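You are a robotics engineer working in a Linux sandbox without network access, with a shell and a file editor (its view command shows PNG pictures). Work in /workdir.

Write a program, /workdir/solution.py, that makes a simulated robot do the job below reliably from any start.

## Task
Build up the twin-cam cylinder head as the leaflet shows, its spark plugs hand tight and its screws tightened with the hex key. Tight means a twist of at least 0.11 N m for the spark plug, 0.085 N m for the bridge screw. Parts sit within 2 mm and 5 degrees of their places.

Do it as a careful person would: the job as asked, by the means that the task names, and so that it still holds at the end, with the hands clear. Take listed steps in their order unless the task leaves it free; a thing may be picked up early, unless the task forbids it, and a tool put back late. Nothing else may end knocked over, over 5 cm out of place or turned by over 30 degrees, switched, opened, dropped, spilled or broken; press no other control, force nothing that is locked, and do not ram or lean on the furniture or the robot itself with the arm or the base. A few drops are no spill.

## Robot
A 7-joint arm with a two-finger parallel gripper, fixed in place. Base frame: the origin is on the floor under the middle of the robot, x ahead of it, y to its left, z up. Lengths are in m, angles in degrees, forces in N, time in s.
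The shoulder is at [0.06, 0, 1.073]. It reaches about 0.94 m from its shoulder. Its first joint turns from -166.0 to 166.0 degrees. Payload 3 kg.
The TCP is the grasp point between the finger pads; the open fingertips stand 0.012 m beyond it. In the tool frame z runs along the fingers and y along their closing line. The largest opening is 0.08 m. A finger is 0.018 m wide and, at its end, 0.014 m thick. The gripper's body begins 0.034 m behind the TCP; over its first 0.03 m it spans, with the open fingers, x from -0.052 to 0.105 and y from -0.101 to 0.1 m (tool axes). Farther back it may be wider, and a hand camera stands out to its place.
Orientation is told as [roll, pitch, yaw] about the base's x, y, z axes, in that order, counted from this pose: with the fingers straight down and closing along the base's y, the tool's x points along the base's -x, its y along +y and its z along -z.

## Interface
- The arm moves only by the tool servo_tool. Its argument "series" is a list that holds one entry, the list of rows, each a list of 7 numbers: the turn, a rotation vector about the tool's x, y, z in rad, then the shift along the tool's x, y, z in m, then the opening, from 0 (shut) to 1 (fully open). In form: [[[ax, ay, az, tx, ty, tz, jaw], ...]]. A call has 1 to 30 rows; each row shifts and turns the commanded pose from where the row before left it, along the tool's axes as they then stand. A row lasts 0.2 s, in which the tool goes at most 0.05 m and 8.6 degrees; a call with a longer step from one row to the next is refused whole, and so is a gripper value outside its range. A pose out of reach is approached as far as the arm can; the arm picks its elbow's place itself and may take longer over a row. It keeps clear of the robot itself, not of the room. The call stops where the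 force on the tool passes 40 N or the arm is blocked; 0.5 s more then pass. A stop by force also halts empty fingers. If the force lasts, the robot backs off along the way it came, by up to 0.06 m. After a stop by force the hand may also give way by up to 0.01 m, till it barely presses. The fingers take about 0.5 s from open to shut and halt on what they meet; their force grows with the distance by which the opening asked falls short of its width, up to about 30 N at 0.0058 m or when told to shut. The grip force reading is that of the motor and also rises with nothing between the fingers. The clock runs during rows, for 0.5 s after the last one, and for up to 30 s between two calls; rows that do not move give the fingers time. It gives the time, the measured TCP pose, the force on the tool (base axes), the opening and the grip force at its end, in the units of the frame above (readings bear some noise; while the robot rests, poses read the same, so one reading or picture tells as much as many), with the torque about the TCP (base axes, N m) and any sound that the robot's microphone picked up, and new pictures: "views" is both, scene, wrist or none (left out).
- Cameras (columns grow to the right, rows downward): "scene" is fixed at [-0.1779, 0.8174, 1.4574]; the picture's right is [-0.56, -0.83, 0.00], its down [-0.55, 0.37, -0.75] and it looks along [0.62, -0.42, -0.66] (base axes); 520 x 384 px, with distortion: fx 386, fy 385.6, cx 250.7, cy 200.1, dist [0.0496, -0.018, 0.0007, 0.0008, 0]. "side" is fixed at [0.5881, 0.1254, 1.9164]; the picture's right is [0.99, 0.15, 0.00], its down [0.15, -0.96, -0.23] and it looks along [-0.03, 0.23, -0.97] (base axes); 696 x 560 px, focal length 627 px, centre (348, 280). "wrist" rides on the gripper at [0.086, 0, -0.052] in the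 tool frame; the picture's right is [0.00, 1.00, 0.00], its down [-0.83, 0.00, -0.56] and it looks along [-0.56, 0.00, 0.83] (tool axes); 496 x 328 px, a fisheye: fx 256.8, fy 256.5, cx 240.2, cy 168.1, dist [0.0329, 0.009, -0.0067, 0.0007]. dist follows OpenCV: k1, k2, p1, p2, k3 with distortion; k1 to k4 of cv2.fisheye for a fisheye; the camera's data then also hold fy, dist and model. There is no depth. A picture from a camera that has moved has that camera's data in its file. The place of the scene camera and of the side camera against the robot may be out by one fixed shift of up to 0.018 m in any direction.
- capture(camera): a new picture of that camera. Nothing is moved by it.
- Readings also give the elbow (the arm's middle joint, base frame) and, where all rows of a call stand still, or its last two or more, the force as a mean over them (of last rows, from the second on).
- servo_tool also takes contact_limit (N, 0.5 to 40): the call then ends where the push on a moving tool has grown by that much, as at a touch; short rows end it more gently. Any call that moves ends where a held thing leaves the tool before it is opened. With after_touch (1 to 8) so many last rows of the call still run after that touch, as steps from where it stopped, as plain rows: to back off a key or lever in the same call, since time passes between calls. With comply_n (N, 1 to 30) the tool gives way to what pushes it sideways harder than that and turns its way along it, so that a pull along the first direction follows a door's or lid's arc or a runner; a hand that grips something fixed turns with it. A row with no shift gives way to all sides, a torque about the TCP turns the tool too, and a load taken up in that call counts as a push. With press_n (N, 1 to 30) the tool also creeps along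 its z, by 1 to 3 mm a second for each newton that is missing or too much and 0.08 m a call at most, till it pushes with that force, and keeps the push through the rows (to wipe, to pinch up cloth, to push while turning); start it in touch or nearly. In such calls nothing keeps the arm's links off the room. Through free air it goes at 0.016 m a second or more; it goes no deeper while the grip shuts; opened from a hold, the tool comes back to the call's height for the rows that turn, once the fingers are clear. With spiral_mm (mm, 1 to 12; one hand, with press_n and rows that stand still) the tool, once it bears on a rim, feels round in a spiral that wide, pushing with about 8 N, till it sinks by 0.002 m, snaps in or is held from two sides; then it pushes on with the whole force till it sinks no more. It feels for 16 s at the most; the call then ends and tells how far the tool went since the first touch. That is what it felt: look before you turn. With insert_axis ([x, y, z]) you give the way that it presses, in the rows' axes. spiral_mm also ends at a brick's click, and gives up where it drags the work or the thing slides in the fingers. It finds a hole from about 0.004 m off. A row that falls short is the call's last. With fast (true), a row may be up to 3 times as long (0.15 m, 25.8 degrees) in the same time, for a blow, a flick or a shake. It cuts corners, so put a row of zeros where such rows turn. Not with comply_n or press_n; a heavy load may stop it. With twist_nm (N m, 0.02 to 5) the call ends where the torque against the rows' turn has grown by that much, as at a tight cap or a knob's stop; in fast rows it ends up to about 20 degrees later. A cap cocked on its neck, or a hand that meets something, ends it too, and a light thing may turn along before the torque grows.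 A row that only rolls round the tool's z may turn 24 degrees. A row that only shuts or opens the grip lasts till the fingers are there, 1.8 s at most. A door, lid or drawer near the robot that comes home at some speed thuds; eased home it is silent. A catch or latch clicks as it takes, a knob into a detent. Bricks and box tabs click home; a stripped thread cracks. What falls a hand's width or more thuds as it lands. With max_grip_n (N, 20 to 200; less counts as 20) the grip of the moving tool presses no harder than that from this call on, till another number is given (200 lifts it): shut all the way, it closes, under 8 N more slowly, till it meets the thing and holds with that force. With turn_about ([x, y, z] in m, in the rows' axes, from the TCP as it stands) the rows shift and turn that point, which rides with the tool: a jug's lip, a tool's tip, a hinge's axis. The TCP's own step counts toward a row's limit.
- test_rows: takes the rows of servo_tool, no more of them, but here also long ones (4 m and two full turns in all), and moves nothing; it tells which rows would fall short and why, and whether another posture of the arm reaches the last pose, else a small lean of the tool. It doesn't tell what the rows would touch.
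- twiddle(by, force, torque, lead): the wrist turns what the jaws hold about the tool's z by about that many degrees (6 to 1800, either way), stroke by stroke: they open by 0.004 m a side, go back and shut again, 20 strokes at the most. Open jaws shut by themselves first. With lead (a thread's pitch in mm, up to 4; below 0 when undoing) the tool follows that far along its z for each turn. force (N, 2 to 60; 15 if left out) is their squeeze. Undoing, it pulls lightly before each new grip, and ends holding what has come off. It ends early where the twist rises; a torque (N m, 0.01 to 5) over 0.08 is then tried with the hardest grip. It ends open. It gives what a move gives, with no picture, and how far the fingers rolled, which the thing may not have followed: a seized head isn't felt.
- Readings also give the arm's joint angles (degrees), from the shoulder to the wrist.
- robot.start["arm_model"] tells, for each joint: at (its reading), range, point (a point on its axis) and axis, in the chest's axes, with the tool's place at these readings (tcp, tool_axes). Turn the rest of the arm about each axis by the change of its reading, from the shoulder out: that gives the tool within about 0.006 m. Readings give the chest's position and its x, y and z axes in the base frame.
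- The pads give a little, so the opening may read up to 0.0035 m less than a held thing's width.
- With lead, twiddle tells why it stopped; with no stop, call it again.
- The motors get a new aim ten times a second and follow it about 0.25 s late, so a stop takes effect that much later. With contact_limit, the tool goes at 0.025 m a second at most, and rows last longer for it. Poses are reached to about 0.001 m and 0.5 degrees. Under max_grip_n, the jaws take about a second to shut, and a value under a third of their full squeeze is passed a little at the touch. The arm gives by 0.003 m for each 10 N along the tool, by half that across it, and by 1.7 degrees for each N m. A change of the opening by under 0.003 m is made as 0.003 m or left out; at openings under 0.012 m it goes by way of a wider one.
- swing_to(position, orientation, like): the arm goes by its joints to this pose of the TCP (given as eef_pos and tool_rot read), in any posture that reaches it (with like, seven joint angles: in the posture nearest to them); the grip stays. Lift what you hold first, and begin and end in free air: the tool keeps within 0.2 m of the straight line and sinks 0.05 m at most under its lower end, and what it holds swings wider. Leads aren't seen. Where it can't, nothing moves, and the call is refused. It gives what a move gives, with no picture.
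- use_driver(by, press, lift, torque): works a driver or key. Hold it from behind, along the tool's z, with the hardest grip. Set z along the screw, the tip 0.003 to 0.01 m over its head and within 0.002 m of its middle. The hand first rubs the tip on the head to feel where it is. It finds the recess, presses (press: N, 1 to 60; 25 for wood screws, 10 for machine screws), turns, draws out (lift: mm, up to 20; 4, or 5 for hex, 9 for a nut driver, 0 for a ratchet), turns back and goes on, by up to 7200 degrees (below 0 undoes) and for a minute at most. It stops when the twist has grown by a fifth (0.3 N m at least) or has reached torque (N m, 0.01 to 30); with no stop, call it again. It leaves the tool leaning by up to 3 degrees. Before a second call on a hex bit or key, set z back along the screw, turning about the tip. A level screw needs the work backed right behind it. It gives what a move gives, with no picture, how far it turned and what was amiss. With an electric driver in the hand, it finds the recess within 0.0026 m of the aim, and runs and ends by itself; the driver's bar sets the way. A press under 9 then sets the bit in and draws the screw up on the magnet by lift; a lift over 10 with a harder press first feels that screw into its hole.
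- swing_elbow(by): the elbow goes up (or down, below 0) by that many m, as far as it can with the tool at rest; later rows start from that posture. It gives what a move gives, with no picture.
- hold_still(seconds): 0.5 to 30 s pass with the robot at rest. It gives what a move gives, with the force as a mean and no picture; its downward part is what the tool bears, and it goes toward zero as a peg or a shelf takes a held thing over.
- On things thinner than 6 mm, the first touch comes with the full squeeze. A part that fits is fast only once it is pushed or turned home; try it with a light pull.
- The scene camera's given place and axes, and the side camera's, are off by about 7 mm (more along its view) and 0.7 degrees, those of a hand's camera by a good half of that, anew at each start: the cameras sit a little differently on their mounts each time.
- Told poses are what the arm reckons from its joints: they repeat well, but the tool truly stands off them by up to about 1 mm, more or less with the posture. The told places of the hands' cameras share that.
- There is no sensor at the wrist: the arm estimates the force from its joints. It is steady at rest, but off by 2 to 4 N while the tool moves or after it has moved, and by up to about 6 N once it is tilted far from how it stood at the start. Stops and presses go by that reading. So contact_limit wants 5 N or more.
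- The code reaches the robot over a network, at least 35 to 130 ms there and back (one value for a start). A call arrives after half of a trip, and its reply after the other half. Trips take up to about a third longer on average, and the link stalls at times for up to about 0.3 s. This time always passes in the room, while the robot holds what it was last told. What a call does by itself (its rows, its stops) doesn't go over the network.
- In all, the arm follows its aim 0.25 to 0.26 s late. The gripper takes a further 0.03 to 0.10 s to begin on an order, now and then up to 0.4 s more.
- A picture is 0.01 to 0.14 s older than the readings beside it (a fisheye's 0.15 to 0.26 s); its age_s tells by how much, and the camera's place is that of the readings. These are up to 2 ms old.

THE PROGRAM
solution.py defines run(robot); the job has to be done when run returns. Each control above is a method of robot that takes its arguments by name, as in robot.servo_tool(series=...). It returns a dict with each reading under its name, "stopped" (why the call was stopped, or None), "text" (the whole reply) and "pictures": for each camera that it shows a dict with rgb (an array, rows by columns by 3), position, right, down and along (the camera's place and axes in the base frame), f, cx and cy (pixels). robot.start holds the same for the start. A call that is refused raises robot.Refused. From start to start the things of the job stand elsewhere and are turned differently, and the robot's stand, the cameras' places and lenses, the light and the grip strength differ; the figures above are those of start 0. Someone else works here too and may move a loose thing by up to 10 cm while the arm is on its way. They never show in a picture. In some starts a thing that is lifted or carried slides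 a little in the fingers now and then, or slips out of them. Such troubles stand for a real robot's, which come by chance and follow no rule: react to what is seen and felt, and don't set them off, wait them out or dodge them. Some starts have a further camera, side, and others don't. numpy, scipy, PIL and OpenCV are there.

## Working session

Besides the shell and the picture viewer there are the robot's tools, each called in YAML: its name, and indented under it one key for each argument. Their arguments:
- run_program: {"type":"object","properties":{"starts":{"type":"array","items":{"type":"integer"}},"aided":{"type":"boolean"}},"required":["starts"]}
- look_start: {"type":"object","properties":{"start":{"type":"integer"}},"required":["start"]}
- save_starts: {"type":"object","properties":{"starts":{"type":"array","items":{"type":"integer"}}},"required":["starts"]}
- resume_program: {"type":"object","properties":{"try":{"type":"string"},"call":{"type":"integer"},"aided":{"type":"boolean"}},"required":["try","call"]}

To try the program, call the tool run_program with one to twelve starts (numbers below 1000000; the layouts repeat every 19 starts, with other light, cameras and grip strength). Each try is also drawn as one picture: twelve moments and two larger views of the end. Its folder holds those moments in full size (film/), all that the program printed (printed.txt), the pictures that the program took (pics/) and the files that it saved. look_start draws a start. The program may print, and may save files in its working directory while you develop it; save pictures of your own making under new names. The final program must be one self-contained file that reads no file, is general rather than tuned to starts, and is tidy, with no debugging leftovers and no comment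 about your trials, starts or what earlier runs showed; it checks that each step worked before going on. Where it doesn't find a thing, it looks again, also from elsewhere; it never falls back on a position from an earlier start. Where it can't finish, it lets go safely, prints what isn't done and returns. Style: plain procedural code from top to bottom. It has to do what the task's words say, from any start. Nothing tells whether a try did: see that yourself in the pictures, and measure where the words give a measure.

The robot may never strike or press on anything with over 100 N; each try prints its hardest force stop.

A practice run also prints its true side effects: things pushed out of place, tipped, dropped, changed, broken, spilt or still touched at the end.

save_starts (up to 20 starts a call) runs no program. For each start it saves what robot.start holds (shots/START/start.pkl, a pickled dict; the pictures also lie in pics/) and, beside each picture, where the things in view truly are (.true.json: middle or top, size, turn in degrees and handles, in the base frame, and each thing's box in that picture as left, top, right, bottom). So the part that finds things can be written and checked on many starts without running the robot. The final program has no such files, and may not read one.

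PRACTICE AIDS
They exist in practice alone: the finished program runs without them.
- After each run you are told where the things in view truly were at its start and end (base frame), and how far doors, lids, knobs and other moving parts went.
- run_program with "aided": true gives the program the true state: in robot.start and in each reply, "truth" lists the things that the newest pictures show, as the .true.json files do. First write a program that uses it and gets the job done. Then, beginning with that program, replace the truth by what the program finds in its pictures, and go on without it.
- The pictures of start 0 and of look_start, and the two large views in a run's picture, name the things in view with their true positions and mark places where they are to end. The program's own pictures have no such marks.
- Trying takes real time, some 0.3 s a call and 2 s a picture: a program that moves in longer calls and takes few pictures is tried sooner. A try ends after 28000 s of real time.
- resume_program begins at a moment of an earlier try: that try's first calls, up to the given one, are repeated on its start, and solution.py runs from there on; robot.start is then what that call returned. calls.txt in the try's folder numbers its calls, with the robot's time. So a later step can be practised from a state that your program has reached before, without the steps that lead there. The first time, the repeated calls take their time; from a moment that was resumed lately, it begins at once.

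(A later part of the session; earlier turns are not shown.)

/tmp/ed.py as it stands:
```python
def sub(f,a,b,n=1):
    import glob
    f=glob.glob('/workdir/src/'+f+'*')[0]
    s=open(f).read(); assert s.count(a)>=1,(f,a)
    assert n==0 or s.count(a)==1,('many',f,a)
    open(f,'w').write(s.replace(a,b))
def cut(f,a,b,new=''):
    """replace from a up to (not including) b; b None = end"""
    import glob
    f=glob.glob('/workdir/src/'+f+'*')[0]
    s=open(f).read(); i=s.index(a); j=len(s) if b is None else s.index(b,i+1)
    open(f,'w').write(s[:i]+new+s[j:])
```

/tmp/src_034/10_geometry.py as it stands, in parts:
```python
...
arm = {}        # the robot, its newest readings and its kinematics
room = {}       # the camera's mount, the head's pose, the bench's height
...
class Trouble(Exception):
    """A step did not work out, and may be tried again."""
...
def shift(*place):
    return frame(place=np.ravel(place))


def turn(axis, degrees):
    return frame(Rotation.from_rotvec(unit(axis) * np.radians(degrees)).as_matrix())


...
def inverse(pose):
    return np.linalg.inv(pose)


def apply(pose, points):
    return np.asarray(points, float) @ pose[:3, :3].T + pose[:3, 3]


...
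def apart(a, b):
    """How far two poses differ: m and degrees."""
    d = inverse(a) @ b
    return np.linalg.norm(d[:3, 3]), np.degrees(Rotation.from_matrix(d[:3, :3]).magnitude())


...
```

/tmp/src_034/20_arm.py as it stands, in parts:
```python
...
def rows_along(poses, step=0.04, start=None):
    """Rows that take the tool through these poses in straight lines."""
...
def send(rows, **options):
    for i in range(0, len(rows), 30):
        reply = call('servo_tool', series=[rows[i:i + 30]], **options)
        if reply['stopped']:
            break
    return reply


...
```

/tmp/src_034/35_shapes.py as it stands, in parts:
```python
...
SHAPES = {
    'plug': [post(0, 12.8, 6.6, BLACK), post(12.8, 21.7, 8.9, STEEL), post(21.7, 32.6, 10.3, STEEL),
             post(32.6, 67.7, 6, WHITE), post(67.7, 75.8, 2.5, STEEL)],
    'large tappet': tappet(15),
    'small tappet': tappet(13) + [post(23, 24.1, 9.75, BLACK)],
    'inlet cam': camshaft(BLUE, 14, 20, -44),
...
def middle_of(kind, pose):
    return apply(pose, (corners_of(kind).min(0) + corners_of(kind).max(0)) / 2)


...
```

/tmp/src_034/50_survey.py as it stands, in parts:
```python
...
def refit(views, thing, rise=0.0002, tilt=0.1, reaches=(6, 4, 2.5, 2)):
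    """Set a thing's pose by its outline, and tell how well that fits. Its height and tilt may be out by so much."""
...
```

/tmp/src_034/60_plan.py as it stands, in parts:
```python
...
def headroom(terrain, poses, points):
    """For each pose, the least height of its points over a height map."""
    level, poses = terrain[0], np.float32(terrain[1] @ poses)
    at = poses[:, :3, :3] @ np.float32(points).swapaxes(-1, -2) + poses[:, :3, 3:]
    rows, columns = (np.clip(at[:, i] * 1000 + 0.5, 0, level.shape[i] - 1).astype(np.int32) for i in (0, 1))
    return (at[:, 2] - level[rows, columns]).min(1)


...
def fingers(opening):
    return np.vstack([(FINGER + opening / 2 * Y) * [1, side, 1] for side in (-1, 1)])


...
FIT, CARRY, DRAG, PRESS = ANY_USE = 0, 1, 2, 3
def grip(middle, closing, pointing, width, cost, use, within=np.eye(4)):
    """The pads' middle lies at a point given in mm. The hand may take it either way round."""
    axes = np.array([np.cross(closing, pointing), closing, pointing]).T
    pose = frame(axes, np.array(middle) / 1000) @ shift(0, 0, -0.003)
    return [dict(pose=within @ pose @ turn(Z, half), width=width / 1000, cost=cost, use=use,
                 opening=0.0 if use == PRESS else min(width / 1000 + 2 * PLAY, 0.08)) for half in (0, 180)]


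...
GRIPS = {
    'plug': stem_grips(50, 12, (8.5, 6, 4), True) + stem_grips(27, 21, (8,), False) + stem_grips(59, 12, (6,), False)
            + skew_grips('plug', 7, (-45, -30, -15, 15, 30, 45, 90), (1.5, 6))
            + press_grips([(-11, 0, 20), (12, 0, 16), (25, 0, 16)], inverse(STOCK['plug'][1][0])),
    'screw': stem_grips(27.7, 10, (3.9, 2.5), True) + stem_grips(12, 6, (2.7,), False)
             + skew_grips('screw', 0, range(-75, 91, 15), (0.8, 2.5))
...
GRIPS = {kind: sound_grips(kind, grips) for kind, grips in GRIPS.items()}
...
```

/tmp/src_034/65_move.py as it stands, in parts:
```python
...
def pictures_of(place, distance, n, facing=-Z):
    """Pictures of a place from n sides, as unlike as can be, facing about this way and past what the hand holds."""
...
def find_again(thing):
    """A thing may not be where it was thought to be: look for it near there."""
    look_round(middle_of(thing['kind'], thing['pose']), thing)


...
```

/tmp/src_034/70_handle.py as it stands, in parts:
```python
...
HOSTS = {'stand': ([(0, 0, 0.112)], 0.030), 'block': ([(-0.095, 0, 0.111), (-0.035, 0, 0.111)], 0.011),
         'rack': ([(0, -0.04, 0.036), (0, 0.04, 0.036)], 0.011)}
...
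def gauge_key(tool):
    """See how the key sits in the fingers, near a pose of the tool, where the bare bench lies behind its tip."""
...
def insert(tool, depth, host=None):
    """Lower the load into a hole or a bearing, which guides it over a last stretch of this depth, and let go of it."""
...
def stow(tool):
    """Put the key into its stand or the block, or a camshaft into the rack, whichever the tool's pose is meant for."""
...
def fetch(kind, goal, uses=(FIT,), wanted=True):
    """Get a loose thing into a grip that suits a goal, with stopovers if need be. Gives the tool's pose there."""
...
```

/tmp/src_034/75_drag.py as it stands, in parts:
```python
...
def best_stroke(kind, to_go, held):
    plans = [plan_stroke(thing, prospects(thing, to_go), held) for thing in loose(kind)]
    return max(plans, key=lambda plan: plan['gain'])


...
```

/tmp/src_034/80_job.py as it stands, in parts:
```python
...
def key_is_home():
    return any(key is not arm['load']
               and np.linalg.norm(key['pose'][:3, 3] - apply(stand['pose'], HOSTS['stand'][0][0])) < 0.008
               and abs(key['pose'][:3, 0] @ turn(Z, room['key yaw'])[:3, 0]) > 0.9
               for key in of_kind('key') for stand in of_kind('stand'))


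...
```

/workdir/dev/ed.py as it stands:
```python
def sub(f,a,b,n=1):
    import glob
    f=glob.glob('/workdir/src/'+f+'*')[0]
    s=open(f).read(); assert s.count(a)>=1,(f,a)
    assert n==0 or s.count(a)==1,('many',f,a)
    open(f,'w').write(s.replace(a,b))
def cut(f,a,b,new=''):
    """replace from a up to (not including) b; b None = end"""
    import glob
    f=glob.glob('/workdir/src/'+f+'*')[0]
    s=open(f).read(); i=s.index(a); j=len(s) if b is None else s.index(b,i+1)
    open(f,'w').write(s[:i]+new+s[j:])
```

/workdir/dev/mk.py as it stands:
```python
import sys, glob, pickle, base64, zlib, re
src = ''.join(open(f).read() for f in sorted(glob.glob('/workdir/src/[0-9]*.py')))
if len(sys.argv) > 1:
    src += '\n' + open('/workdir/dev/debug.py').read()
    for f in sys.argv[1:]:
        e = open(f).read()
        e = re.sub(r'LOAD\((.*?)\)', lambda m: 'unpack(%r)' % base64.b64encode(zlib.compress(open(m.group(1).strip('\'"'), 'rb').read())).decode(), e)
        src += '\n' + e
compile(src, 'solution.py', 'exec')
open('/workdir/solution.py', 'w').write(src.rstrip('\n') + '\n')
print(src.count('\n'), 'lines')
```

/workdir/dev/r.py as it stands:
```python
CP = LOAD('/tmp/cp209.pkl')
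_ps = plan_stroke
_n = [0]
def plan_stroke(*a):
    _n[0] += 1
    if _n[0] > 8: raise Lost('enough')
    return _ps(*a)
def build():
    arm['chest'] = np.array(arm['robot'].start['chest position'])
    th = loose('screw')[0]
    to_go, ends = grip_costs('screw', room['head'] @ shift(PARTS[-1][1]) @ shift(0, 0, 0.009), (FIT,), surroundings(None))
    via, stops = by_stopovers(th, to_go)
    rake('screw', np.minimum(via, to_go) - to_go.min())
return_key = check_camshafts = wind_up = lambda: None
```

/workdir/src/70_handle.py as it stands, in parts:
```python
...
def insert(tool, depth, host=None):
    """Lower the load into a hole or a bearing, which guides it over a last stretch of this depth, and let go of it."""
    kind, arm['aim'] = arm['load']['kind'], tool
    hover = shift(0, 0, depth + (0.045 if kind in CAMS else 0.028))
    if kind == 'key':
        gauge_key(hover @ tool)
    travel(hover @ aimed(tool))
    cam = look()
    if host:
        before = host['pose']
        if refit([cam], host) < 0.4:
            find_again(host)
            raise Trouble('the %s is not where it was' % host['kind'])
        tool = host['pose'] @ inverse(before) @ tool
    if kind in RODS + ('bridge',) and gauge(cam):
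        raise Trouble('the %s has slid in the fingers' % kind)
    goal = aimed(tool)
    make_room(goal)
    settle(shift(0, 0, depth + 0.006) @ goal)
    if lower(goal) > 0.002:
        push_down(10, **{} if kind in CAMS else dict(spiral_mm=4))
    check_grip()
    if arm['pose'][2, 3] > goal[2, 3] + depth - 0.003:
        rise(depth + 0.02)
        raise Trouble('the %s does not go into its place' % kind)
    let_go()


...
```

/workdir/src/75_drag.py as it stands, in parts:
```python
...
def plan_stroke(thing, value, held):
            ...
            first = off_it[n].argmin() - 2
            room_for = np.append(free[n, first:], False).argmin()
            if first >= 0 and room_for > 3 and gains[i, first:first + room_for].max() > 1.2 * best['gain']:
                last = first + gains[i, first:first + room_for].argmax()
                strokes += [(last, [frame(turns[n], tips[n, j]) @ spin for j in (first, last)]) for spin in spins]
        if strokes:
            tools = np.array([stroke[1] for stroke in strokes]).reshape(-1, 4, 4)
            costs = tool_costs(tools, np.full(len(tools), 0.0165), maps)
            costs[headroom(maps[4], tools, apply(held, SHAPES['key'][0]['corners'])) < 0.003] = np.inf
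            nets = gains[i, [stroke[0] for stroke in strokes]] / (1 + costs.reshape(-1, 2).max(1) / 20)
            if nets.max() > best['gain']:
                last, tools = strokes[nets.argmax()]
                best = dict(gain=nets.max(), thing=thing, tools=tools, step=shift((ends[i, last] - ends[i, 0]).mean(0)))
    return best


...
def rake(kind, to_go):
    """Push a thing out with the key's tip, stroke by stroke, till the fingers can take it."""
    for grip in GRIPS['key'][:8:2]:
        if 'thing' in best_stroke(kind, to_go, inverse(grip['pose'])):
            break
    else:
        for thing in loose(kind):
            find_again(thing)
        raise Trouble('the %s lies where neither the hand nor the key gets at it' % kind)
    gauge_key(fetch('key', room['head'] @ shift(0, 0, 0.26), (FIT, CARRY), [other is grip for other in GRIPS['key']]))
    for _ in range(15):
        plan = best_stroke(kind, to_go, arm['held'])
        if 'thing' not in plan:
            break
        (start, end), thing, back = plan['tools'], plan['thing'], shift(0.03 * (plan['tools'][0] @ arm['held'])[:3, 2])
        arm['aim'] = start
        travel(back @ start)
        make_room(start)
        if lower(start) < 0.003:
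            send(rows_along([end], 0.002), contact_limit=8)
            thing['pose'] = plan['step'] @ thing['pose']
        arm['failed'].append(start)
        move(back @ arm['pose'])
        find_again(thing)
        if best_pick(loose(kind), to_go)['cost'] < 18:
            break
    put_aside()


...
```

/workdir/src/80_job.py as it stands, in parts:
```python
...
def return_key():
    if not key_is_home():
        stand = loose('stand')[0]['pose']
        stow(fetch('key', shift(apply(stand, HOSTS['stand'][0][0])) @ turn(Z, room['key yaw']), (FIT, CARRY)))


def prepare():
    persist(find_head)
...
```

```bash
cd /workdir; python3 dev/mk.py; cmp solution.py /tmp/solution_034.py && echo identical; ls runs | tail -20; ls runs/035*; cat runs/035*/all.txt | cut -c1-260 | tail -90
```

```text
2364 lines
identical
032_start112
032_start95
032_start96
032_start97
032_start98
032_start99
033_start98
034_start200
034_start201
034_start202
034_start203
034_start204
034_start205
034_start206
034_start207
034_start208
034_start209
034_start210
034_start211
035_start209
all.txt
c0546.pkl
c0552.pkl
c0554.pkl
c0556.pkl
c0563.pkl
c0565.pkl
c0567.pkl
c0579.pkl
c0581.pkl
c0583.pkl
c0590.pkl
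c0592.pkl
c0594.pkl
c0600.pkl
c0602.pkl
c0604.pkl
c0611.pkl
c0613.pkl
c0615.pkl
c0622.pkl
c0624.pkl
c0626.pkl
calls.txt
film
film.png
log.txt
pics
printed.txt
solution.py
544 servo_tool 1560.7 <85.8 28.8 220.7|0.03 0.14 -0.99> rot [ 2.7 -7.6 11.9] F [ 0.4  2.6 -2. ] T [-0.22, -0.03, -0.06] open 16.9 g 43.8 J [ 52  44 -35  67  26  68   7] {} 30 
545 servo_tool 1563.3 <55.7 -0.2 262.7|0.00 0.00 -1.00> rot [  0.1  -0.1 -45.1] F [-1.   0.7 -1.5] T [-0.01, -0.11, -0.03] open 16.9 g 44.5 J [ 58  44 -44  62  29  84  65] {} 10 
546 servo_tool 1564.3 <55.5 -0.1 262.5|0.00 0.00 -1.00> rot [  0.1  -0.1 -45.1] F [-1.   1.  -1.4] T [-0.01, -0.12, 0.0] open 16.9 g 44.4 J [ 58  44 -44  62  29  84  65] {'views': 'wrist'} 2 
547 servo_tool 1578.3 <120.2 83.3 46.5|-0.17 0.29 -0.94> rot [ 10.5 -16.6  43.3] F [ 2.3 -1.9 -1.5] T [0.17, 0.27, 0.09] open 16.9 g 44.2 J [ 36  65 -18  51  37  56 -34] {} 18 
548 servo_tool 1581.3 <113.5 91.1 19.0|-0.17 0.27 -0.95> rot [ 10.2 -15.9  43.4] F [ 1.3  1.9 -3.6] T [-0.28, -0.13, 0.19] open 16.9 g 44.3 J [ 35  71 -18  44  36  57 -32] {'contact_limit': 6} 12 
549 servo_tool 1583.1 <120.3 88.2 19.2|-0.17 0.27 -0.95> rot [ 10.2 -15.8  43.4] F [ 2.  -0.1 -1. ] T [-0.05, 0.06, 0.11] open 16.9 g 44.2 J [ 34  71 -17  44  36  57 -32] {'contact_limit': 8} 24 stopped in row 6: force changed by as much as was asked; the comm
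550 servo_tool 1584.0 <125.6 78.4 46.5|-0.17 0.28 -0.94> rot [ 10.2 -16.3  43.6] F [ 0.5  0.1 -3.8] T [-0.07, -0.05, 0.15] open 16.9 g 43.9 J [ 35  64 -18  52  36  56 -34] {} 1 
551 servo_tool 1590.2 <206.3 71.4 61.4|0.10 0.32 -0.94> rot [  -0.3   19.8 -152.4] F [ 0.5 -0.9 -1.5] T [0.02, -0.12, 0.08] open 16.9 g 45.0 J [  23   62    0   56    3   43 -186] {} 27 
552 servo_tool 1591.2 <206.3 71.5 61.6|0.10 0.32 -0.94> rot [  -0.3   19.8 -152.5] F [ 0.6 -0.9 -1.2] T [0.01, -0.11, 0.1] open 16.9 g 44.2 J [  23   62    0   56    3   43 -186] {'views': 'wrist'} 2 
553 servo_tool 1595.1 <165.8 18.8 56.1|0.00 -0.00 -1.00> rot [  0.1   0.1 118.1] F [ 0.3  1.3 -0.4] T [-0.15, -0.01, -0.15] open 16.9 g 44.3 J [ 33  60 -16  55  15  67 -99] {} 16 
554 servo_tool 1596.1 <165.8 18.8 56.0|0.00 -0.00 -1.00> rot [  0.    0.1 118.1] F [ 0.2  1.3 -0.4] T [-0.15, -0.02, -0.14] open 16.9 g 43.4 J [ 33  60 -16  55  15  67 -99] {'views': 'wrist'} 2 
555 servo_tool 1602.2 <106.9 124.0 70.2|0.10 0.32 -0.94> rot [ 19.9  -0.1 -62.2] F [ 0.6  1.5 -3.2] T [-0.19, -0.18, 0.26] open 16.9 g 44.3 J [ 43  74 -34  37  36  55  84] {} 27 
556 servo_tool 1603.1 <106.9 124.0 70.1|0.10 0.32 -0.94> rot [ 19.9  -0.1 -62.1] F [ 0.5  1.5 -3.1] T [-0.19, -0.17, 0.26] open 16.9 g 43.8 J [ 43  74 -34  37  36  55  84] {'views': 'wrist'} 2 
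557 servo_tool 1620.2 <102.2 93.2 82.4|0.06 0.20 -0.98> rot [-11.8   2.  127.4] F [-0.4  1.  -3. ] T [-0.22, -0.06, 0.04] open 16.9 g 43.7 J [  39   65  -18   46   18   59 -102] {} 30 
558 servo_tool 1622.6 <88.3 91.0 55.5|0.05 0.19 -0.98> rot [ -5.6   9.7 178.8] F [1.7 0.1 5.1] T [-0.18, 0.33, 0.1] open 16.9 g 44.0 J [  36   64   -8   49    8   56 -151] {} 9 
559 servo_tool 1623.7 <88.0 90.4 55.2|0.05 0.18 -0.98> rot [ -5.3   9.5 179. ] F [-0.2  2.1 -0.3] T [-0.38, 0.05, 0.06] open 16.9 g 44.1 J [  36   64   -8   49    8   56 -151] {'contact_limit': 6} 13 stopped in row 3: force changed by as much as was asked; the
560 servo_tool 1624.8 <87.8 90.5 55.2|0.05 0.18 -0.98> rot [ -5.3   9.5 179. ] F [-1.4  2.8  0. ] T [-0.52, -0.12, -0.04] open 16.9 g 43.9 J [  36   64   -8   49    8   56 -150] {'contact_limit': 6} 13 stopped in row 3: force changed by as much as was asked; t
561 servo_tool 1625.6 <86.2 84.9 82.4|0.06 0.18 -0.98> rot [ -4.9   9.5 179.1] F [ 1.4 -1.3 -1.4] T [-0.07, 0.08, 0.11] open 16.9 g 43.6 J [  36   60   -8   53    7   57 -150] {} 1 
562 servo_tool 1627.8 <179.2 90.9 65.2|0.09 0.33 -0.94> rot [   0.1   20.  -150. ] F [ 0.6 -0.2 -2.2] T [-0.05, -0.24, -0.05] open 16.9 g 44.0 J [  26   64   -1   50    4   46 -186] {} 7 
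563 servo_tool 1628.8 <178.7 91.0 65.2|0.09 0.33 -0.94> rot [   0.1   20.  -150.1] F [ 0.7  0.7 -2.5] T [-0.12, -0.22, -0.09] open 16.9 g 44.6 J [  26   64   -1   50    4   46 -186] {'views': 'wrist'} 2 
564 servo_tool 1632.8 <178.8 28.1 112.3|-0.00 0.00 -1.00> rot [ -0.1  -0.1 120. ] F [-0.3  2.4 -3.1] T [-0.37, -0.05, -0.06] open 16.9 g 44.3 J [ 29  62 -12  41  11  77 -99] {} 16 
565 servo_tool 1633.8 <178.6 28.3 112.2|-0.00 0.00 -1.00> rot [ -0.1  -0.1 120. ] F [-0.8  2.3 -2.6] T [-0.38, -0.09, 0.02] open 16.9 g 43.6 J [ 29  62 -12  41  11  77 -99] {'views': 'wrist'} 2 
566 servo_tool 1637.9 <169.2 54.6 56.4|0.15 0.56 -0.82> rot [   0.    35.1 -150. ] F [ 2.4 -1.6 -3.8] T [0.28, -0.06, 0.37] open 16.9 g 43.8 J [  22   51    4   83    3   11 -189] {} 17 
567 servo_tool 1638.8 <169.2 54.5 56.2|0.15 0.56 -0.82> rot [  -0.1   35.1 -150.1] F [ 2.5 -1.7 -3.8] T [0.29, -0.07, 0.37] open 16.9 g 43.6 J [  22   51    4   83    3   11 -189] {'views': 'wrist'} 2 
568 servo_tool 1656.5 <91.6 91.7 87.7|0.03 0.16 -0.99> rot [ 4.5 -8.6  5.3] F [-0.3  0.2 -1.2] T [-0.16, -0.1, -0.07] open 16.9 g 43.8 J [ 44  68 -33  41  33  66  16] {} 30 
569 servo_tool 1657.7 <88.8 91.3 56.3|0.04 0.16 -0.99> rot [ 4.9 -7.8 -0.5] F [0.3 1.3 4.3] T [-0.17, 0.12, 0.04] open 16.9 g 43.7 J [ 44  71 -32  41  33  64  22] {} 2 
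570 servo_tool 1658.4 <88.8 91.3 56.2|0.03 0.16 -0.99> rot [ 5.5 -7.5 -0.6] F [-0.2  2.7 10.8] T [-0.35, 0.26, 0.02] open 16.9 g 44.2 J [ 44  71 -32  41  34  64  22] {} 1 
571 servo_tool 1660.2 <82.4 65.9 248.9|0.03 0.16 -0.99> rot [ 5.3 -7.6 -0.5] F [ 0.2  1.1 -2.8] T [-0.28, 0.01, 0.03] open 16.9 g 44.0 J [ 47  55 -37  43  31  79  22] {} 6 
572 swing_to 1662.1 <84.0 66.9 258.2|0.03 0.16 -0.99> rot [ 5.2 -7.5 -0.7] F [ 1.5  1.2 -3.6] T [-0.3, 0.08, -0.11] open 16.9 g 44.6 J [31 53  0 39  0 79 32] {'position': [0.7499549332944031, 0.41910603024511917, 1.0795803555373928], 'orientation': [5.11705572
573 servo_tool 1664.0 <89.6 91.4 55.1|0.04 0.16 -0.99> rot [ 5.  -8.1 -0.7] F [0.4 1.2 3.3] T [-0.21, 0.16, 0.12] open 16.9 g 44.0 J [31 67  0 44  0 60 32] {} 7 
574 servo_tool 1665.1 <89.9 92.2 55.0|0.04 0.16 -0.99> rot [ 5.  -8.1 -0.7] F [ 2.   0.3 -0.5] T [-0.05, 0.04, 0.03] open 16.9 g 44.3 J [31 67  0 43  0 60 32] {'contact_limit': 6} 13 stopped in row 2: force changed by as much as was asked; the commanded pose n
575 servo_tool 1666.3 <89.7 91.3 55.0|0.04 0.16 -0.99> rot [ 5.  -8.1 -0.7] F [ 1.6  0.3 -0.9] T [-0.01, 0.07, 0.01] open 16.9 g 44.0 J [31 67  0 44  0 60 32] {'contact_limit': 6} 13 stopped in row 3: force changed by as much as was asked; the commanded pose n
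576 servo_tool 1667.2 <88.6 86.3 84.5|0.04 0.16 -0.99> rot [ 5.  -8.2 -0.7] F [-0.3 -1.3 -2.9] T [-0.12, -0.06, 0.1] open 16.9 g 43.6 J [31 62  0 49  0 60 32] {} 1 
577 servo_tool 1674.0 <176.1 91.4 62.5|0.08 0.32 -0.94> rot [  -2.5   19.4 -156.4] F [ 1.7  2.4 -2.7] T [-0.27, -0.1, 0.17] open 16.9 g 44.1 J [  12   68   28   48  -29   49 -169] {} 30 
578 servo_tool 1675.0 <178.6 91.6 62.2|0.08 0.33 -0.94> rot [  -0.4   19.9 -150.1] F [ 1.  -0.2 -3.6] T [0.01, -0.01, 0.04] open 16.9 g 44.3 J [  12   69   29   48  -30   49 -175] {} 2 
579 servo_tool 1675.9 <178.6 91.6 62.3|0.08 0.33 -0.94> rot [  -0.4   19.9 -150.2] F [ 1.1 -0.2 -3.6] T [0.02, -0.01, 0.05] open 16.9 g 44.7 J [  12   69   29   48  -30   49 -175] {'views': 'wrist'} 2 
580 servo_tool 1679.8 <178.6 27.9 113.1|0.00 -0.01 -1.00> rot [  0.3   0.1 120.4] F [ 0.   2.3 -2.3] T [-0.38, -0.12, -0.12] open 16.9 g 44.0 J [ 17  64  17  40 -16  79 -92] {} 16 
581 servo_tool 1680.8 <178.5 27.9 113.1|0.00 -0.01 -1.00> rot [  0.3   0.1 120.4] F [-0.1  2.2 -2.2] T [-0.39, -0.12, -0.12] open 16.9 g 44.0 J [ 17  64  17  40 -16  79 -92] {'views': 'wrist'} 2 
582 servo_tool 1686.9 <33.3 132.4 125.1|0.09 0.34 -0.94> rot [ 20.3   0.  -60. ] F [ 2.  -1.4 -2.9] T [0.07, 0.14, 0.13] open 16.9 g 43.7 J [39 62 -7 47  5 52 95] {} 27 
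583 servo_tool 1687.9 <33.3 132.3 124.8|0.09 0.33 -0.94> rot [ 20.2   0.  -59.9] F [ 2.  -1.4 -2.9] T [0.06, 0.14, 0.12] open 16.9 g 44.0 J [39 62 -7 47  5 52 95] {'views': 'wrist'} 2 
584 servo_tool 1706.2 <79.4 103.4 77.8|0.07 0.21 -0.97> rot [-12.8   2.  125.9] F [ 0.5  2.2 -1.8] T [-0.2, -0.09, 0.11] open 16.9 g 44.2 J [ 24  66  18  45 -20  59 -87] {} 30 
585 servo_tool 1708.8 <90.6 93.8 50.0|0.06 0.18 -0.98> rot [ -5.1   9.3 178.5] F [-1.8  2.  -1.9] T [-0.06, -0.37, -0.05] open 16.9 g 43.9 J [  21   69   24   44  -26   60 -140] {} 10 
586 servo_tool 1711.8 <92.3 100.1 23.7|0.05 0.18 -0.98> rot [ -5.1   9.5 179.5] F [-1.2  0.4 -3.8] T [-0.34, -0.23, 0.09] open 16.9 g 43.9 J [  24   77   24   33  -26   62 -143] {'contact_limit': 6} 12 
587 servo_tool 1713.1 <93.3 99.1 22.9|0.05 0.18 -0.98> rot [ -5.3   9.5 179.2] F [-1.9 -0.3 -3.5] T [-0.22, -0.26, 0.12] open 16.9 g 43.6 J [  23   76   24   35  -26   61 -142] {'contact_limit': 8} 24 stopped in row 4: force changed by as much as was asked; th
588 servo_tool 1713.9 <91.2 94.6 52.3|0.05 0.18 -0.98> rot [ -5.3   9.4 179.2] F [ 1.7  3.5 -3.2] T [-0.27, 0.09, 0.02] open 16.9 g 44.1 J [  21   69   24   44  -26   60 -140] {} 1 
589 servo_tool 1716.2 <206.6 73.0 64.0|0.10 0.33 -0.94> rot [   0.3   20.  -151.7] F [ 0.3  0.8 -3.4] T [-0.15, -0.06, 0.07] open 16.9 g 44.2 J [   8   66   28   54  -30   46 -174] {} 7 
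590 servo_tool 1717.2 <206.7 73.0 63.9|0.10 0.33 -0.94> rot [   0.3   20.  -151.7] F [ 0.3  0.7 -3.4] T [-0.15, -0.06, 0.07] open 16.9 g 43.7 J [   8   66   28   54  -30   46 -174] {'views': 'wrist'} 2 
591 servo_tool 1721.1 <165.5 20.8 56.1|0.00 0.00 -1.00> rot [ -0.1   0.2 117.9] F [ 1.7  2.5 -3.6] T [-0.26, 0.12, 0.1] open 16.9 g 44.0 J [ 16  60  15  54 -15  67 -88] {} 16 
592 servo_tool 1722.0 <165.6 20.8 56.0|0.00 0.00 -1.00> rot [ -0.1   0.2 117.9] F [ 1.7  2.6 -3.6] T [-0.27, 0.11, 0.1] open 16.9 g 44.3 J [ 16  60  15  54 -15  67 -88] {'views': 'wrist'} 2 
593 servo_tool 1728.1 <106.9 126.8 70.7|0.10 0.33 -0.94> rot [ 20.1   0.1 -62. ] F [ 1.9  0.4 -1.9] T [-0.08, -0.01, 0.01] open 16.9 g 43.5 J [34 72 -9 35  8 53 91] {} 27 
594 servo_tool 1729.1 <106.8 126.8 70.2|0.10 0.33 -0.94> rot [ 20.    0.1 -62. ] F [ 1.1  0.2 -2.8] T [-0.05, -0.1, 0.01] open 16.9 g 44.0 J [34 72 -9 35  8 53 91] {'views': 'wrist'} 2 
595 servo_tool 1745.0 <121.6 81.0 48.0|-0.17 0.28 -0.94> rot [ 10.4 -16.3  42.7] F [ 0.9 -0.3 -3.2] T [0.13, 0.03, -0.13] open 16.9 g 43.7 J [ 18  64  15  54   2  52 -21] {} 19 
596 servo_tool 1748.3 <115.1 88.2 18.7|-0.17 0.28 -0.95> rot [ 10.5 -16.   43.1] F [ 3.8  1.9 -0.8] T [-0.16, 0.19, 0.01] open 16.9 g 43.9 J [ 20  69  15  48   2  52 -22] {'contact_limit': 6} 12 stopped in row 12: force changed by as much as was asked; the com
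597 servo_tool 1749.5 <116.5 88.2 18.8|-0.17 0.28 -0.94> rot [ 10.4 -16.1  43.1] F [ 2.8  2.1 -3.4] T [-0.23, 0.03, -0.06] open 16.9 g 44.1 J [ 20  69  15  48   2  52 -22] {'contact_limit': 8} 24 stopped in row 3: force changed by as much as was asked; the com
598 servo_tool 1750.4 <121.4 78.4 46.4|-0.17 0.28 -0.94> rot [ 10.3 -16.4  43.6] F [ 1.6  0.4 -3.9] T [0.01, -0.02, -0.11] open 16.9 g 43.7 J [ 18  63  15  55   2  51 -22] {} 1 
599 servo_tool 1756.6 <207.8 70.6 63.2|0.10 0.32 -0.94> rot [  -0.1   19.7 -152.7] F [ 0.8  1.1 -2.2] T [-0.12, -0.14, 0.02] open 16.9 g 44.1 J [   7   66   31   54  -33   47 -172] {} 27 
600 servo_tool 1757.5 <207.7 70.6 63.1|0.10 0.32 -0.94> rot [  -0.1   19.7 -152.7] F [ 0.9  1.1 -2.3] T [-0.13, -0.12, 0.03] open 16.9 g 44.1 J [   7   66   31   54  -33   47 -172] {'views': 'wrist'} 2 
601 servo_tool 1761.4 <166.7 19.4 54.9|0.00 0.00 -1.00> rot [ -0.2   0.1 118.3] F [-1.7  0.3  0. ] T [-0.25, -0.3, -0.06] open 16.9 g 43.7 J [ 15  60  18  55 -17  67 -87] {} 16 
602 servo_tool 1762.4 <166.7 19.5 55.1|0.00 0.00 -1.00> rot [ -0.3   0.1 118.4] F [-1.7  0.3  0.2] T [-0.27, -0.29, -0.05] open 16.9 g 44.0 J [ 15  60  18  55 -17  67 -88] {'views': 'wrist'} 2 
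603 servo_tool 1768.5 <108.1 125.1 71.1|0.10 0.32 -0.94> rot [ 19.8  -0.1 -62.3] F [ 1.1 -0.1 -2.5] T [-0.07, 0.05, 0.11] open 16.9 g 43.8 J [34 71 -7 37  7 52 92] {} 27 
604 servo_tool 1769.4 <108.7 124.3 71.1|0.10 0.32 -0.94> rot [ 19.8   0.2 -62.6] F [-0.1  1.  -3.2] T [-0.17, -0.17, -0.01] open 16.9 g 43.8 J [34 71 -7 37  7 52 92] {'views': 'wrist'} 2 
605 servo_tool 1787.5 <94.4 103.1 77.4|0.07 0.21 -0.97> rot [-12.8   1.8 125.5] F [-0.6  1.8 -1.2] T [-0.38, -0.13, 0.02] open 16.9 g 44.3 J [ 24  67  16  42 -18  60 -89] {} 30 
606 servo_tool 1790.2 <89.6 95.6 51.6|0.06 0.18 -0.98> rot [ -5.2   9.5 178.9] F [ 2.1  2.4 -3.3] T [-0.29, 0.12, -0.16] open 16.9 g 44.4 J [  22   69   22   43  -24   60 -141] {} 10 
607 servo_tool 1793.1 <91.3 100.4 22.7|0.06 0.18 -0.98> rot [ -5.    9.6 179.3] F [ 2.5  1.5 -3. ] T [-0.2, 0.16, 0.03] open 16.9 g 44.3 J [  24   76   22   34  -24   62 -142] {'contact_limit': 6} 12 
608 servo_tool 1794.6 <93.4 99.3 22.0|0.06 0.18 -0.98> rot [ -5.    9.6 179.3] F [-0.5  1.7 -2.8] T [-0.2, 0.01, 0.02] open 16.9 g 43.9 J [  24   76   22   34  -24   61 -142] {'contact_limit': 8} 24 stopped in row 5: force changed by as much as was asked; the 
609 servo_tool 1795.3 <90.9 94.4 51.2|0.06 0.18 -0.98> rot [ -5.    9.6 179.2] F [ 2.5  4.1 -3.1] T [-0.17, 0.16, 0.02] open 16.9 g 44.2 J [  22   69   22   44  -24   60 -141] {} 1 
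610 servo_tool 1798.3 <207.5 72.5 63.5|0.10 0.33 -0.94> rot [   0.1   20.1 -152.2] F [ 2.2 -1.6 -3.6] T [0.04, 0.06, 0.09] open 16.9 g 44.3 J [   9   65   26   54  -28   46 -174] {} 7 
611 servo_tool 1799.2 <207.4 72.4 63.4|0.10 0.33 -0.94> rot [   0.1   20.1 -152.2] F [ 2.3 -1.6 -3.6] T [0.07, 0.07, 0.11] open 16.9 g 44.3 J [   9   65   26   54  -28   46 -174] {'views': 'wrist'} 2 
612 servo_tool 1803.9 <166.6 20.5 55.9|0.00 -0.00 -1.00> rot [  0.    0.2 117.9] F [ 1.3  1.7 -3.4] T [-0.42, 0.1, -0.04] open 16.9 g 43.9 J [ 17  60  14  54 -13  67 -88] {} 16 
613 servo_tool 1804.9 <166.5 20.6 56.0|0.00 -0.00 -1.00> rot [  0.    0.2 117.9] F [ 1.2  1.7 -3.3] T [-0.42, 0.1, -0.05] open 16.9 g 44.2 J [ 17  60  14  54 -13  67 -88] {'views': 'wrist'} 2 
614 servo_tool 1811.0 <105.8 125.9 69.7|0.10 0.33 -0.94> rot [ 20.   -0.1 -61.8] F [ 0.6  1.1 -1.6] T [-0.35, -0.11, 0.1] open 16.9 g 43.6 J [ 35  72 -10  37  10  52  90] {} 27 
615 servo_tool 1812.0 <105.9 125.9 70.1|0.10 0.33 -0.94> rot [ 20.   -0.1 -61.8] F [ 0.5  1.2 -1.4] T [-0.37, -0.11, 0.08] open 16.9 g 43.9 J [ 35  72 -10  37  10  52  90] {'views': 'wrist'} 2 
616 servo_tool 1827.2 <90.4 91.7 55.2|0.03 0.16 -0.99> rot [ 5.6 -7.5 -1.1] F [1.6 1.9 1.9] T [-0.52, -0.04, -0.04] open 16.9 g 44.2 J [32 67 -2 43  2 61 31] {} 12 
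617 servo_tool 1828.3 <90.0 91.4 55.0|0.02 0.16 -0.99> rot [ 5.6 -7.4 -1.1] F [-0.4  0.4 -1.1] T [-0.38, -0.1, -0.01] open 16.9 g 44.0 J [32 67 -1 43  2 61 31] {'contact_limit': 6} 13 stopped in row 3: force changed by as much as was asked; the commanded pose 
618 servo_tool 1829.5 <89.5 91.2 55.0|0.03 0.16 -0.99> rot [ 5.1 -7.6 -1. ] F [-0.1  2.  -2.7] T [-0.34, -0.18, 0.08] open 16.9 g 43.5 J [32 67 -2 42  2 61 31] {'contact_limit': 6} 13 stopped in row 3: force changed by as much as was asked; the commanded pose 
619 servo_tool 1830.2 <88.3 86.2 82.9|0.03 0.15 -0.99> rot [ 5.  -7.6 -1. ] F [ 2.5  1.9 -2.6] T [-0.18, 0.01, -0.1] open 16.9 g 44.3 J [32 62 -2 48  2 61 31] {} 1 
620 servo_tool 1837.0 <176.3 91.1 65.5|0.09 0.33 -0.94> rot [  -2.1   19.7 -155.9] F [-0.4  0.9 -3.1] T [-0.11, -0.04, 0.06] open 16.9 g 44.0 J [  12   67   27   49  -28   48 -170] {} 30 
621 servo_tool 1838.0 <178.3 90.9 63.6|0.09 0.33 -0.94> rot [  -0.1   20.  -149.9] F [ 1.2 -0.3 -2.5] T [0.01, 0.11, 0.05] open 16.9 g 44.1 J [  12   68   28   49  -29   48 -175] {} 2 
622 servo_tool 1839.0 <178.1 91.1 63.7|0.09 0.33 -0.94> rot [  -0.1   20.  -149.9] F [ 1.3 -0.2 -2.5] T [0.01, 0.11, 0.05] open 16.9 g 44.3 J [  12   68   28   49  -29   48 -175] {'views': 'wrist'} 2 
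623 servo_tool 1842.9 <179.0 28.2 113.6|0.00 0.00 -1.00> rot [ -0.1   0.2 120.4] F [-0.1  1.7 -3.2] T [-0.31, -0.06, 0.03] open 16.9 g 43.8 J [ 18  63  16  41 -15  77 -92] {} 16 
624 servo_tool 1843.8 <179.0 28.1 113.9|0.00 0.00 -1.00> rot [ -0.1   0.2 120.4] F [ 0.8  1.9 -3.2] T [-0.38, 0.06, -0.02] open 16.9 g 44.1 J [ 17  63  16  41 -15  77 -92] {'views': 'wrist'} 2 
625 servo_tool 1850.0 <33.7 131.8 124.9|0.09 0.33 -0.94> rot [ 19.9   0.3 -60.4] F [ 1.2  0.  -2.7] T [-0.13, -0.11, -0.12] open 16.9 g 43.9 J [40 62 -8 46  6 52 95] {} 27 
626 servo_tool 1851.0 <33.7 131.8 124.6|0.09 0.33 -0.94> rot [ 19.9   0.2 -60.4] F [ 1.4 -0.2 -3. ] T [-0.11, -0.12, -0.1] open 16.9 g 44.3 J [40 62 -8 46  6 52 95] {'views': 'wrist'} 2 
```

```bash
cd /workdir; cat > /tmp/e.py <<'EOF'
import sys; sys.path.insert(0,'/workdir/dev')
from ed import *
sub('70', """        if refit([cam], host) < 0.4:
            find_again(host)
            raise Trouble('the %s is not where it was' % host['kind'])
        tool = host['pose'] @ inverse(before) @ tool
""", """        if refit([cam], host) < 0.4:
            host['pose'] = before
            if refit(pictures_of(middle_of(host['kind'], before), 0.22, 3), host) > 0.4:
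                return insert(host['pose'] @ inverse(before) @ tool, depth)
            find_again(host)
            raise Trouble('the %s is not where it was' % host['kind'])
        tool = host['pose'] @ inverse(before) @ tool
""")
sub('75', """            costs[headroom(maps[4], tools, apply(held, SHAPES['key'][0]['corners'])) < 0.003] = np.inf
""", """            for lift in (0, 0.01, 0.02, 0.03):      # the key comes and goes along its shaft
                keys = tools @ held @ shift(0, 0, lift)
                costs[headroom(maps[4], keys, SHAPES['key'][0]['corners']) < 0.003] = np.inf
                costs[headroom(maps[1], keys @ inverse(held), fingers(0.0185)) < 0.001] = np.inf
""")
sub('75', """    gauge_key(fetch('key', room['head'] @ shift(0, 0, 0.26), (FIT, CARRY), [other is grip for other in GRIPS['key']]))
    for _ in range(15):
        plan = best_stroke(kind, to_go, arm['held'])
        if 'thing' not in plan:
            break
""", """    aloft = fetch('key', room['head'] @ shift(0, 0, 0.26), (FIT, CARRY), [other is grip for other in GRIPS['key']])
    for _ in range(15):
        gauge_key(aloft)
        plan = best_stroke(kind, to_go, arm['held'])
        if 'thing' not in plan or apart(arm['held'], inverse(grip['pose']))[1] > 8:
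            break
""")
sub('75', "send(rows_along([end], 0.002), contact_limit=8)", "send(rows_along([end], 0.002), contact_limit=15)")
sub('80', """        stow(fetch('key', shift(apply(stand, HOSTS['stand'][0][0])) @ turn(Z, room['key yaw']), (FIT, CARRY)))
""", """        stow(fetch('key', shift(apply(stand, HOSTS['stand'][0][0])) @ turn(Z, room['key yaw']), (FIT, CARRY)))
    if not key_is_home():
        raise Trouble('the key does not stand as it did')
""")
EOF
python3 /tmp/e.py; cat dev/t99.py; cat dev/rec.py; tail -30 runs/034_start208/printed.txt; tail -5 runs/034_start208/calls.txt; python3 dev/mk.py dev/r.py
```

```text
from rec import *
run='034_start209'; rebuild(run)
keep=[t for t in things if t['kind'] in('head','stand','block','leaflet','rack','key')]
things[:]=keep
for kind,spot,_,_ in PARTS[:-1]: things.append(dict(kind=kind,pose=room['head']@shift(spot),fitted=True,tight=kind=='plug'))
key=of_kind('key')[0]
cam=pic(run,558,0.017)
best=None
arm.update(load=key,grip=GRIPS['key'][0],number=0,held=inverse(GRIPS['key'][0]['pose']),width=0.017,jaw=0.0,opening=0.017)
print(gauge(cam),(apply(arm['held'],TIP)*1000).round(1))
cams=[pic(run,n,0.017) for n in (586,588,590)]
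for c in cams: c['clear'][covered(c,'key',c['tool']@arm['held'],4)]=0
search(cams,dict(pose=shift(apply(room['head'],(0.11,0.12,-DECK))),half=(0.1,0.1)))
print([hs(t['pose']) for t in of_kind('screw')])
memo = {id(t): {k: v for k, v in t.items() if k != 'mapped'} for t in things}
a={k:v for k,v in arm.items() if k!='robot'}; a['load']=memo[id(key)]
pickle.dump((a,dict(room),list(memo.values()),543),open('/tmp/cp209.pkl','wb'))
h0=arm['held']
for n in [586,597,607,619,630,641,652,663,675,685,697,707,718,765,776,787,798,809,821,832,843,855,866,877,888,900,911]:
    cam=pic(run,n,0.017); gauge(cam); print(n,(apply(arm['held'],TIP)*1000).round(1),(arm['held'][:3,3]*1000).round(1),end=' | ')
# rebuild the program's knowledge from the pictures of a clean run
from lib import *
import os, json
def files(run): return sorted(glob.glob('/workdir/runs/%s/pics/*_wrist.png'%run),key=lambda s:int(os.path.basename(s).split('_')[0]))
def num(f): return int(os.path.basename(f).split('_')[0])
def rawcam(f,opening=0.08):
    p=json.load(open(f[:-3]+'json')); p['rgb']=cv2.imread(f)[:,:,::-1]
    c=camera(p); c.update(told=c['pose'],opening=opening,reading=c['pose']@inverse(NOM),n=num(f)); return c
_s=pickle.load(open(sorted(glob.glob('/workdir/runs/032_start95/cp_53.pkl'))[0],'rb'))
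NOM=_s[1]['told mount']
def pic(run,n,opening=0.08):
    return mount_camera(rawcam('/workdir/runs/%s/pics/%03d_wrist.png'%(run,n),opening))
def rebuild(run):
    cache='/tmp/rec_%s.pkl'%run
    arm.update(_s[0],load=None,failed=[],blocked=[]); room.clear(); things.clear()
    if os.path.exists(cache):
        r,t=pickle.load(open(cache,'rb')); room.update(r); things[:]=t; return
    fs=[f for f in files(run) if num(f)>0]
    room.update({'bench':0.74,'told mount':NOM,'mount':NOM})
    cams=[mount_camera(rawcam(f)) for f in fs[:8]]
    p=json.load(open('/workdir/runs/%s/pics/%03d_wrist.json'%(run,num(fs[0]))))
    guess=spot_green_plate(cams[0])
    sc,room['head']=match_deck(cams[0],guess); learn_wood(cams); print('match',sc,calibrate(cams))
    things.append(dict(kind='head',pose=room['head'],fitted=True))
    sv=[]
    for a,b in zip(fs[7:],fs[8:30]):
        if len(sv)>=18: break
        sv.append(mount_camera(rawcam(b)))
    search(sv[:18], dict(pose=room['head'] @ shift(0, -0.02, -DECK), half=(0.66, 0.32))); print(len(sv),'missing',missing())
    room['key yaw'] = heading(of_kind('key')[0]['pose'][:3, 0])
    room['spread'] = apply(inverse(room['head']), [middle_of(thing['kind'], thing['pose']) for thing in things])[:, :2]
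    pickle.dump((dict(room),things),open(cache,'wb'))
def hs(p):
    h=inverse(room['head'])@p; return '(%.1f,%.1f,%.1f|%.2f %.2f %.2f yaw %.1f)'%(*(h[:3,3]*1000),*h[:3,2],heading(h[:3,0]))
Trying again: the arm did not get there: stopped in row 2: the held thing left the tool; the commanded pose is now the measured one
Trying again: the bridge has slipped out of the fingers
Trying again: the bridge has slid in the fingers
Trying again: the stand is not where it was
Trying again: the stand is not where it was
Trying again: the stand is not where it was
Trying again: the stand is not where it was
Trying again: the stand is not where it was
Trying again: the stand is not where it was
Stopped: a step failed again and again
Trying again: the block is not where it was
Trying again: the block is not where it was
Trying again: the block is not where it was
Trying again: the key has not stayed in the block
Not done: the key is not known to be back in its stand
868 2921.1 s servo_tool
869 2922.1 s servo_tool
870 2926.0 s servo_tool
871 2926.9 s servo_tool
872 2931.5 s servo_tool
2494 lines
```

```bash
cd /workdir; grep -n use_driver runs/034_start208/calls.txt | tail -8; ls runs/034_start208/pics | grep wrist.png | sort -n | awk -F_ '$1>560{printf $1" "}'; cat dev/t96.py
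```

```text
695:695 2111.2 s use_driver
696:696 2160.3 s use_driver
703:703 2232.3 s use_driver
704:704 2280.3 s use_driver
705:705 2327.3 s use_driver
714:714 2412.3 s use_driver
715:715 2464.2 s use_driver
716:716 2509.2 s use_driver
562 569 584 591 602 604 606 608 610 617 626 628 635 643 645 647 650 652 663 665 667 671 678 686 688 690 692 694 696 698 705 707 717 719 721 723 730 741 754 764 776 778 786 789 791 793 795 802 804 806 808 810 812 814 816 818 820 822 824 826 828 830 832 834 836 838 840 842 845 847 849 851 853 855 857 859 861 863 865 867 869 871 873 876 879 881 883 885 888 890 892 894 896 898 900 902 904 906 908 910 912 914 921 923 925 927 929 931 from lib import *
import os, json
run,a,b=sys.argv[1],int(sys.argv[2]),int(sys.argv[3]); cols=int(sys.argv[4]) if len(sys.argv)>4 else 4
fs=[f for f in sorted(glob.glob('/workdir/runs/%s/pics/*_wrist.png'%run),key=lambda s:int(os.path.basename(s).split('_')[0])) if a<=int(os.path.basename(f).split('_')[0])<=b]
sc=min(1,1600/cols/496)
sheet([label(np.ascontiguousarray(cv2.resize(cv2.imread(f),None,fx=sc,fy=sc)[::-1,::-1]),os.path.basename(f)[:-10]+' '+str(np.round(json.load(open(f[:-3]+'json'))['position'],2))) for f in fs],cols)
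print(len(fs))
```

resume_program:
  try: "034_start209"
  call: 543

```text
start 209: the program ran to its end; ended at 1906 s after 106 calls; force stops 0; side effects: none; picture: runs/036_start209/film.png
truly, at the start (base frame, m): large tappet middle [0.404, 0.539, 0.752], turned -155.0 degrees; large tappet middle [0.351, 0.584, 0.752], turned -72.0 degrees; large tappet middle [0.488, 0.376, 0.752], turned 19.0 degrees; large tappet middle [0.26, 0.65, 0.752], turned 178.0 degrees; small tappet middle [0.36, 0.445, 0.752], turned -87.0 degrees; small tappet middle [0.471, 0.293, 0.752], turned -98.0 degrees; small tappet middle [0.419, 0.474, 0.752], turned 132.0 degrees; small tappet middle [0.214, 0.744, 0.752], turned -170.0 degrees; inlet camshaft middle [0.407, 0.655, 0.776], turned -39.0 degrees; exhaust camshaft middle [0.462, 0.714, 0.776], turned -39.0 degrees; bearing bridge middle [0.791, 0.272, 0.749], turned 74.0 degrees; bearing bridge middle [0.925, 0.089, 0.749], turned -130.0 degrees; spark plug middle [0.543, 0.181, 0.75], turned 136.0 degrees; spark plug middle [0.739, 0.202, 0.75], turned -145.0 degrees; bridge screw middle [0.803, 0.447, 0.744], turned 114.0 degrees; bridge screw middle [0.672, 0.107, 0.744], turned 27.0 degrees
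truly, at the end (base frame, m): large tappet middle [0.657, 0.48, 0.819], turned -176.0 degrees; large tappet middle [0.691, 0.445, 0.819], turned -55.0 degrees; large tappet middle [0.632, 0.504, 0.819], turned -97.0 degrees; small tappet middle [0.571, 0.443, 0.819], turned -81.0 degrees; small tappet middle [0.63, 0.384, 0.819], turned 37.0 degrees; small tappet middle [0.596, 0.419, 0.819], turned -86.0 degrees; inlet camshaft middle [0.665, 0.471, 0.844], turned -45.0 degrees; exhaust camshaft middle [0.607, 0.407, 0.844], turned -45.0 degrees; bearing bridge middle [0.581, 0.494, 0.854], turned -45.0 degrees; bearing bridge middle [0.705, 0.37, 0.854], turned 135.0 degrees; spark plug middle [0.614, 0.461, 0.848], turned 170.0 degrees; spark plug middle [0.673, 0.402, 0.848], turned -139.0 degrees; bridge screw middle [0.766, 0.309, 0.744], turned 52.0 degrees; bridge screw middle [0.536, 0.449, 0.859], turned -78.0 degrees; bridge screw middle [0.626, 0.539, 0.859], turned 173.0 degrees; bridge screw middle [0.66, 0.324, 0.859], turned -70.0 degrees
649 Not done: screw, 1 not fitted and 3 not known to be tight
649 Not done: the key is not known to be back in its stand
649 end t=1906 cpu=91
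```

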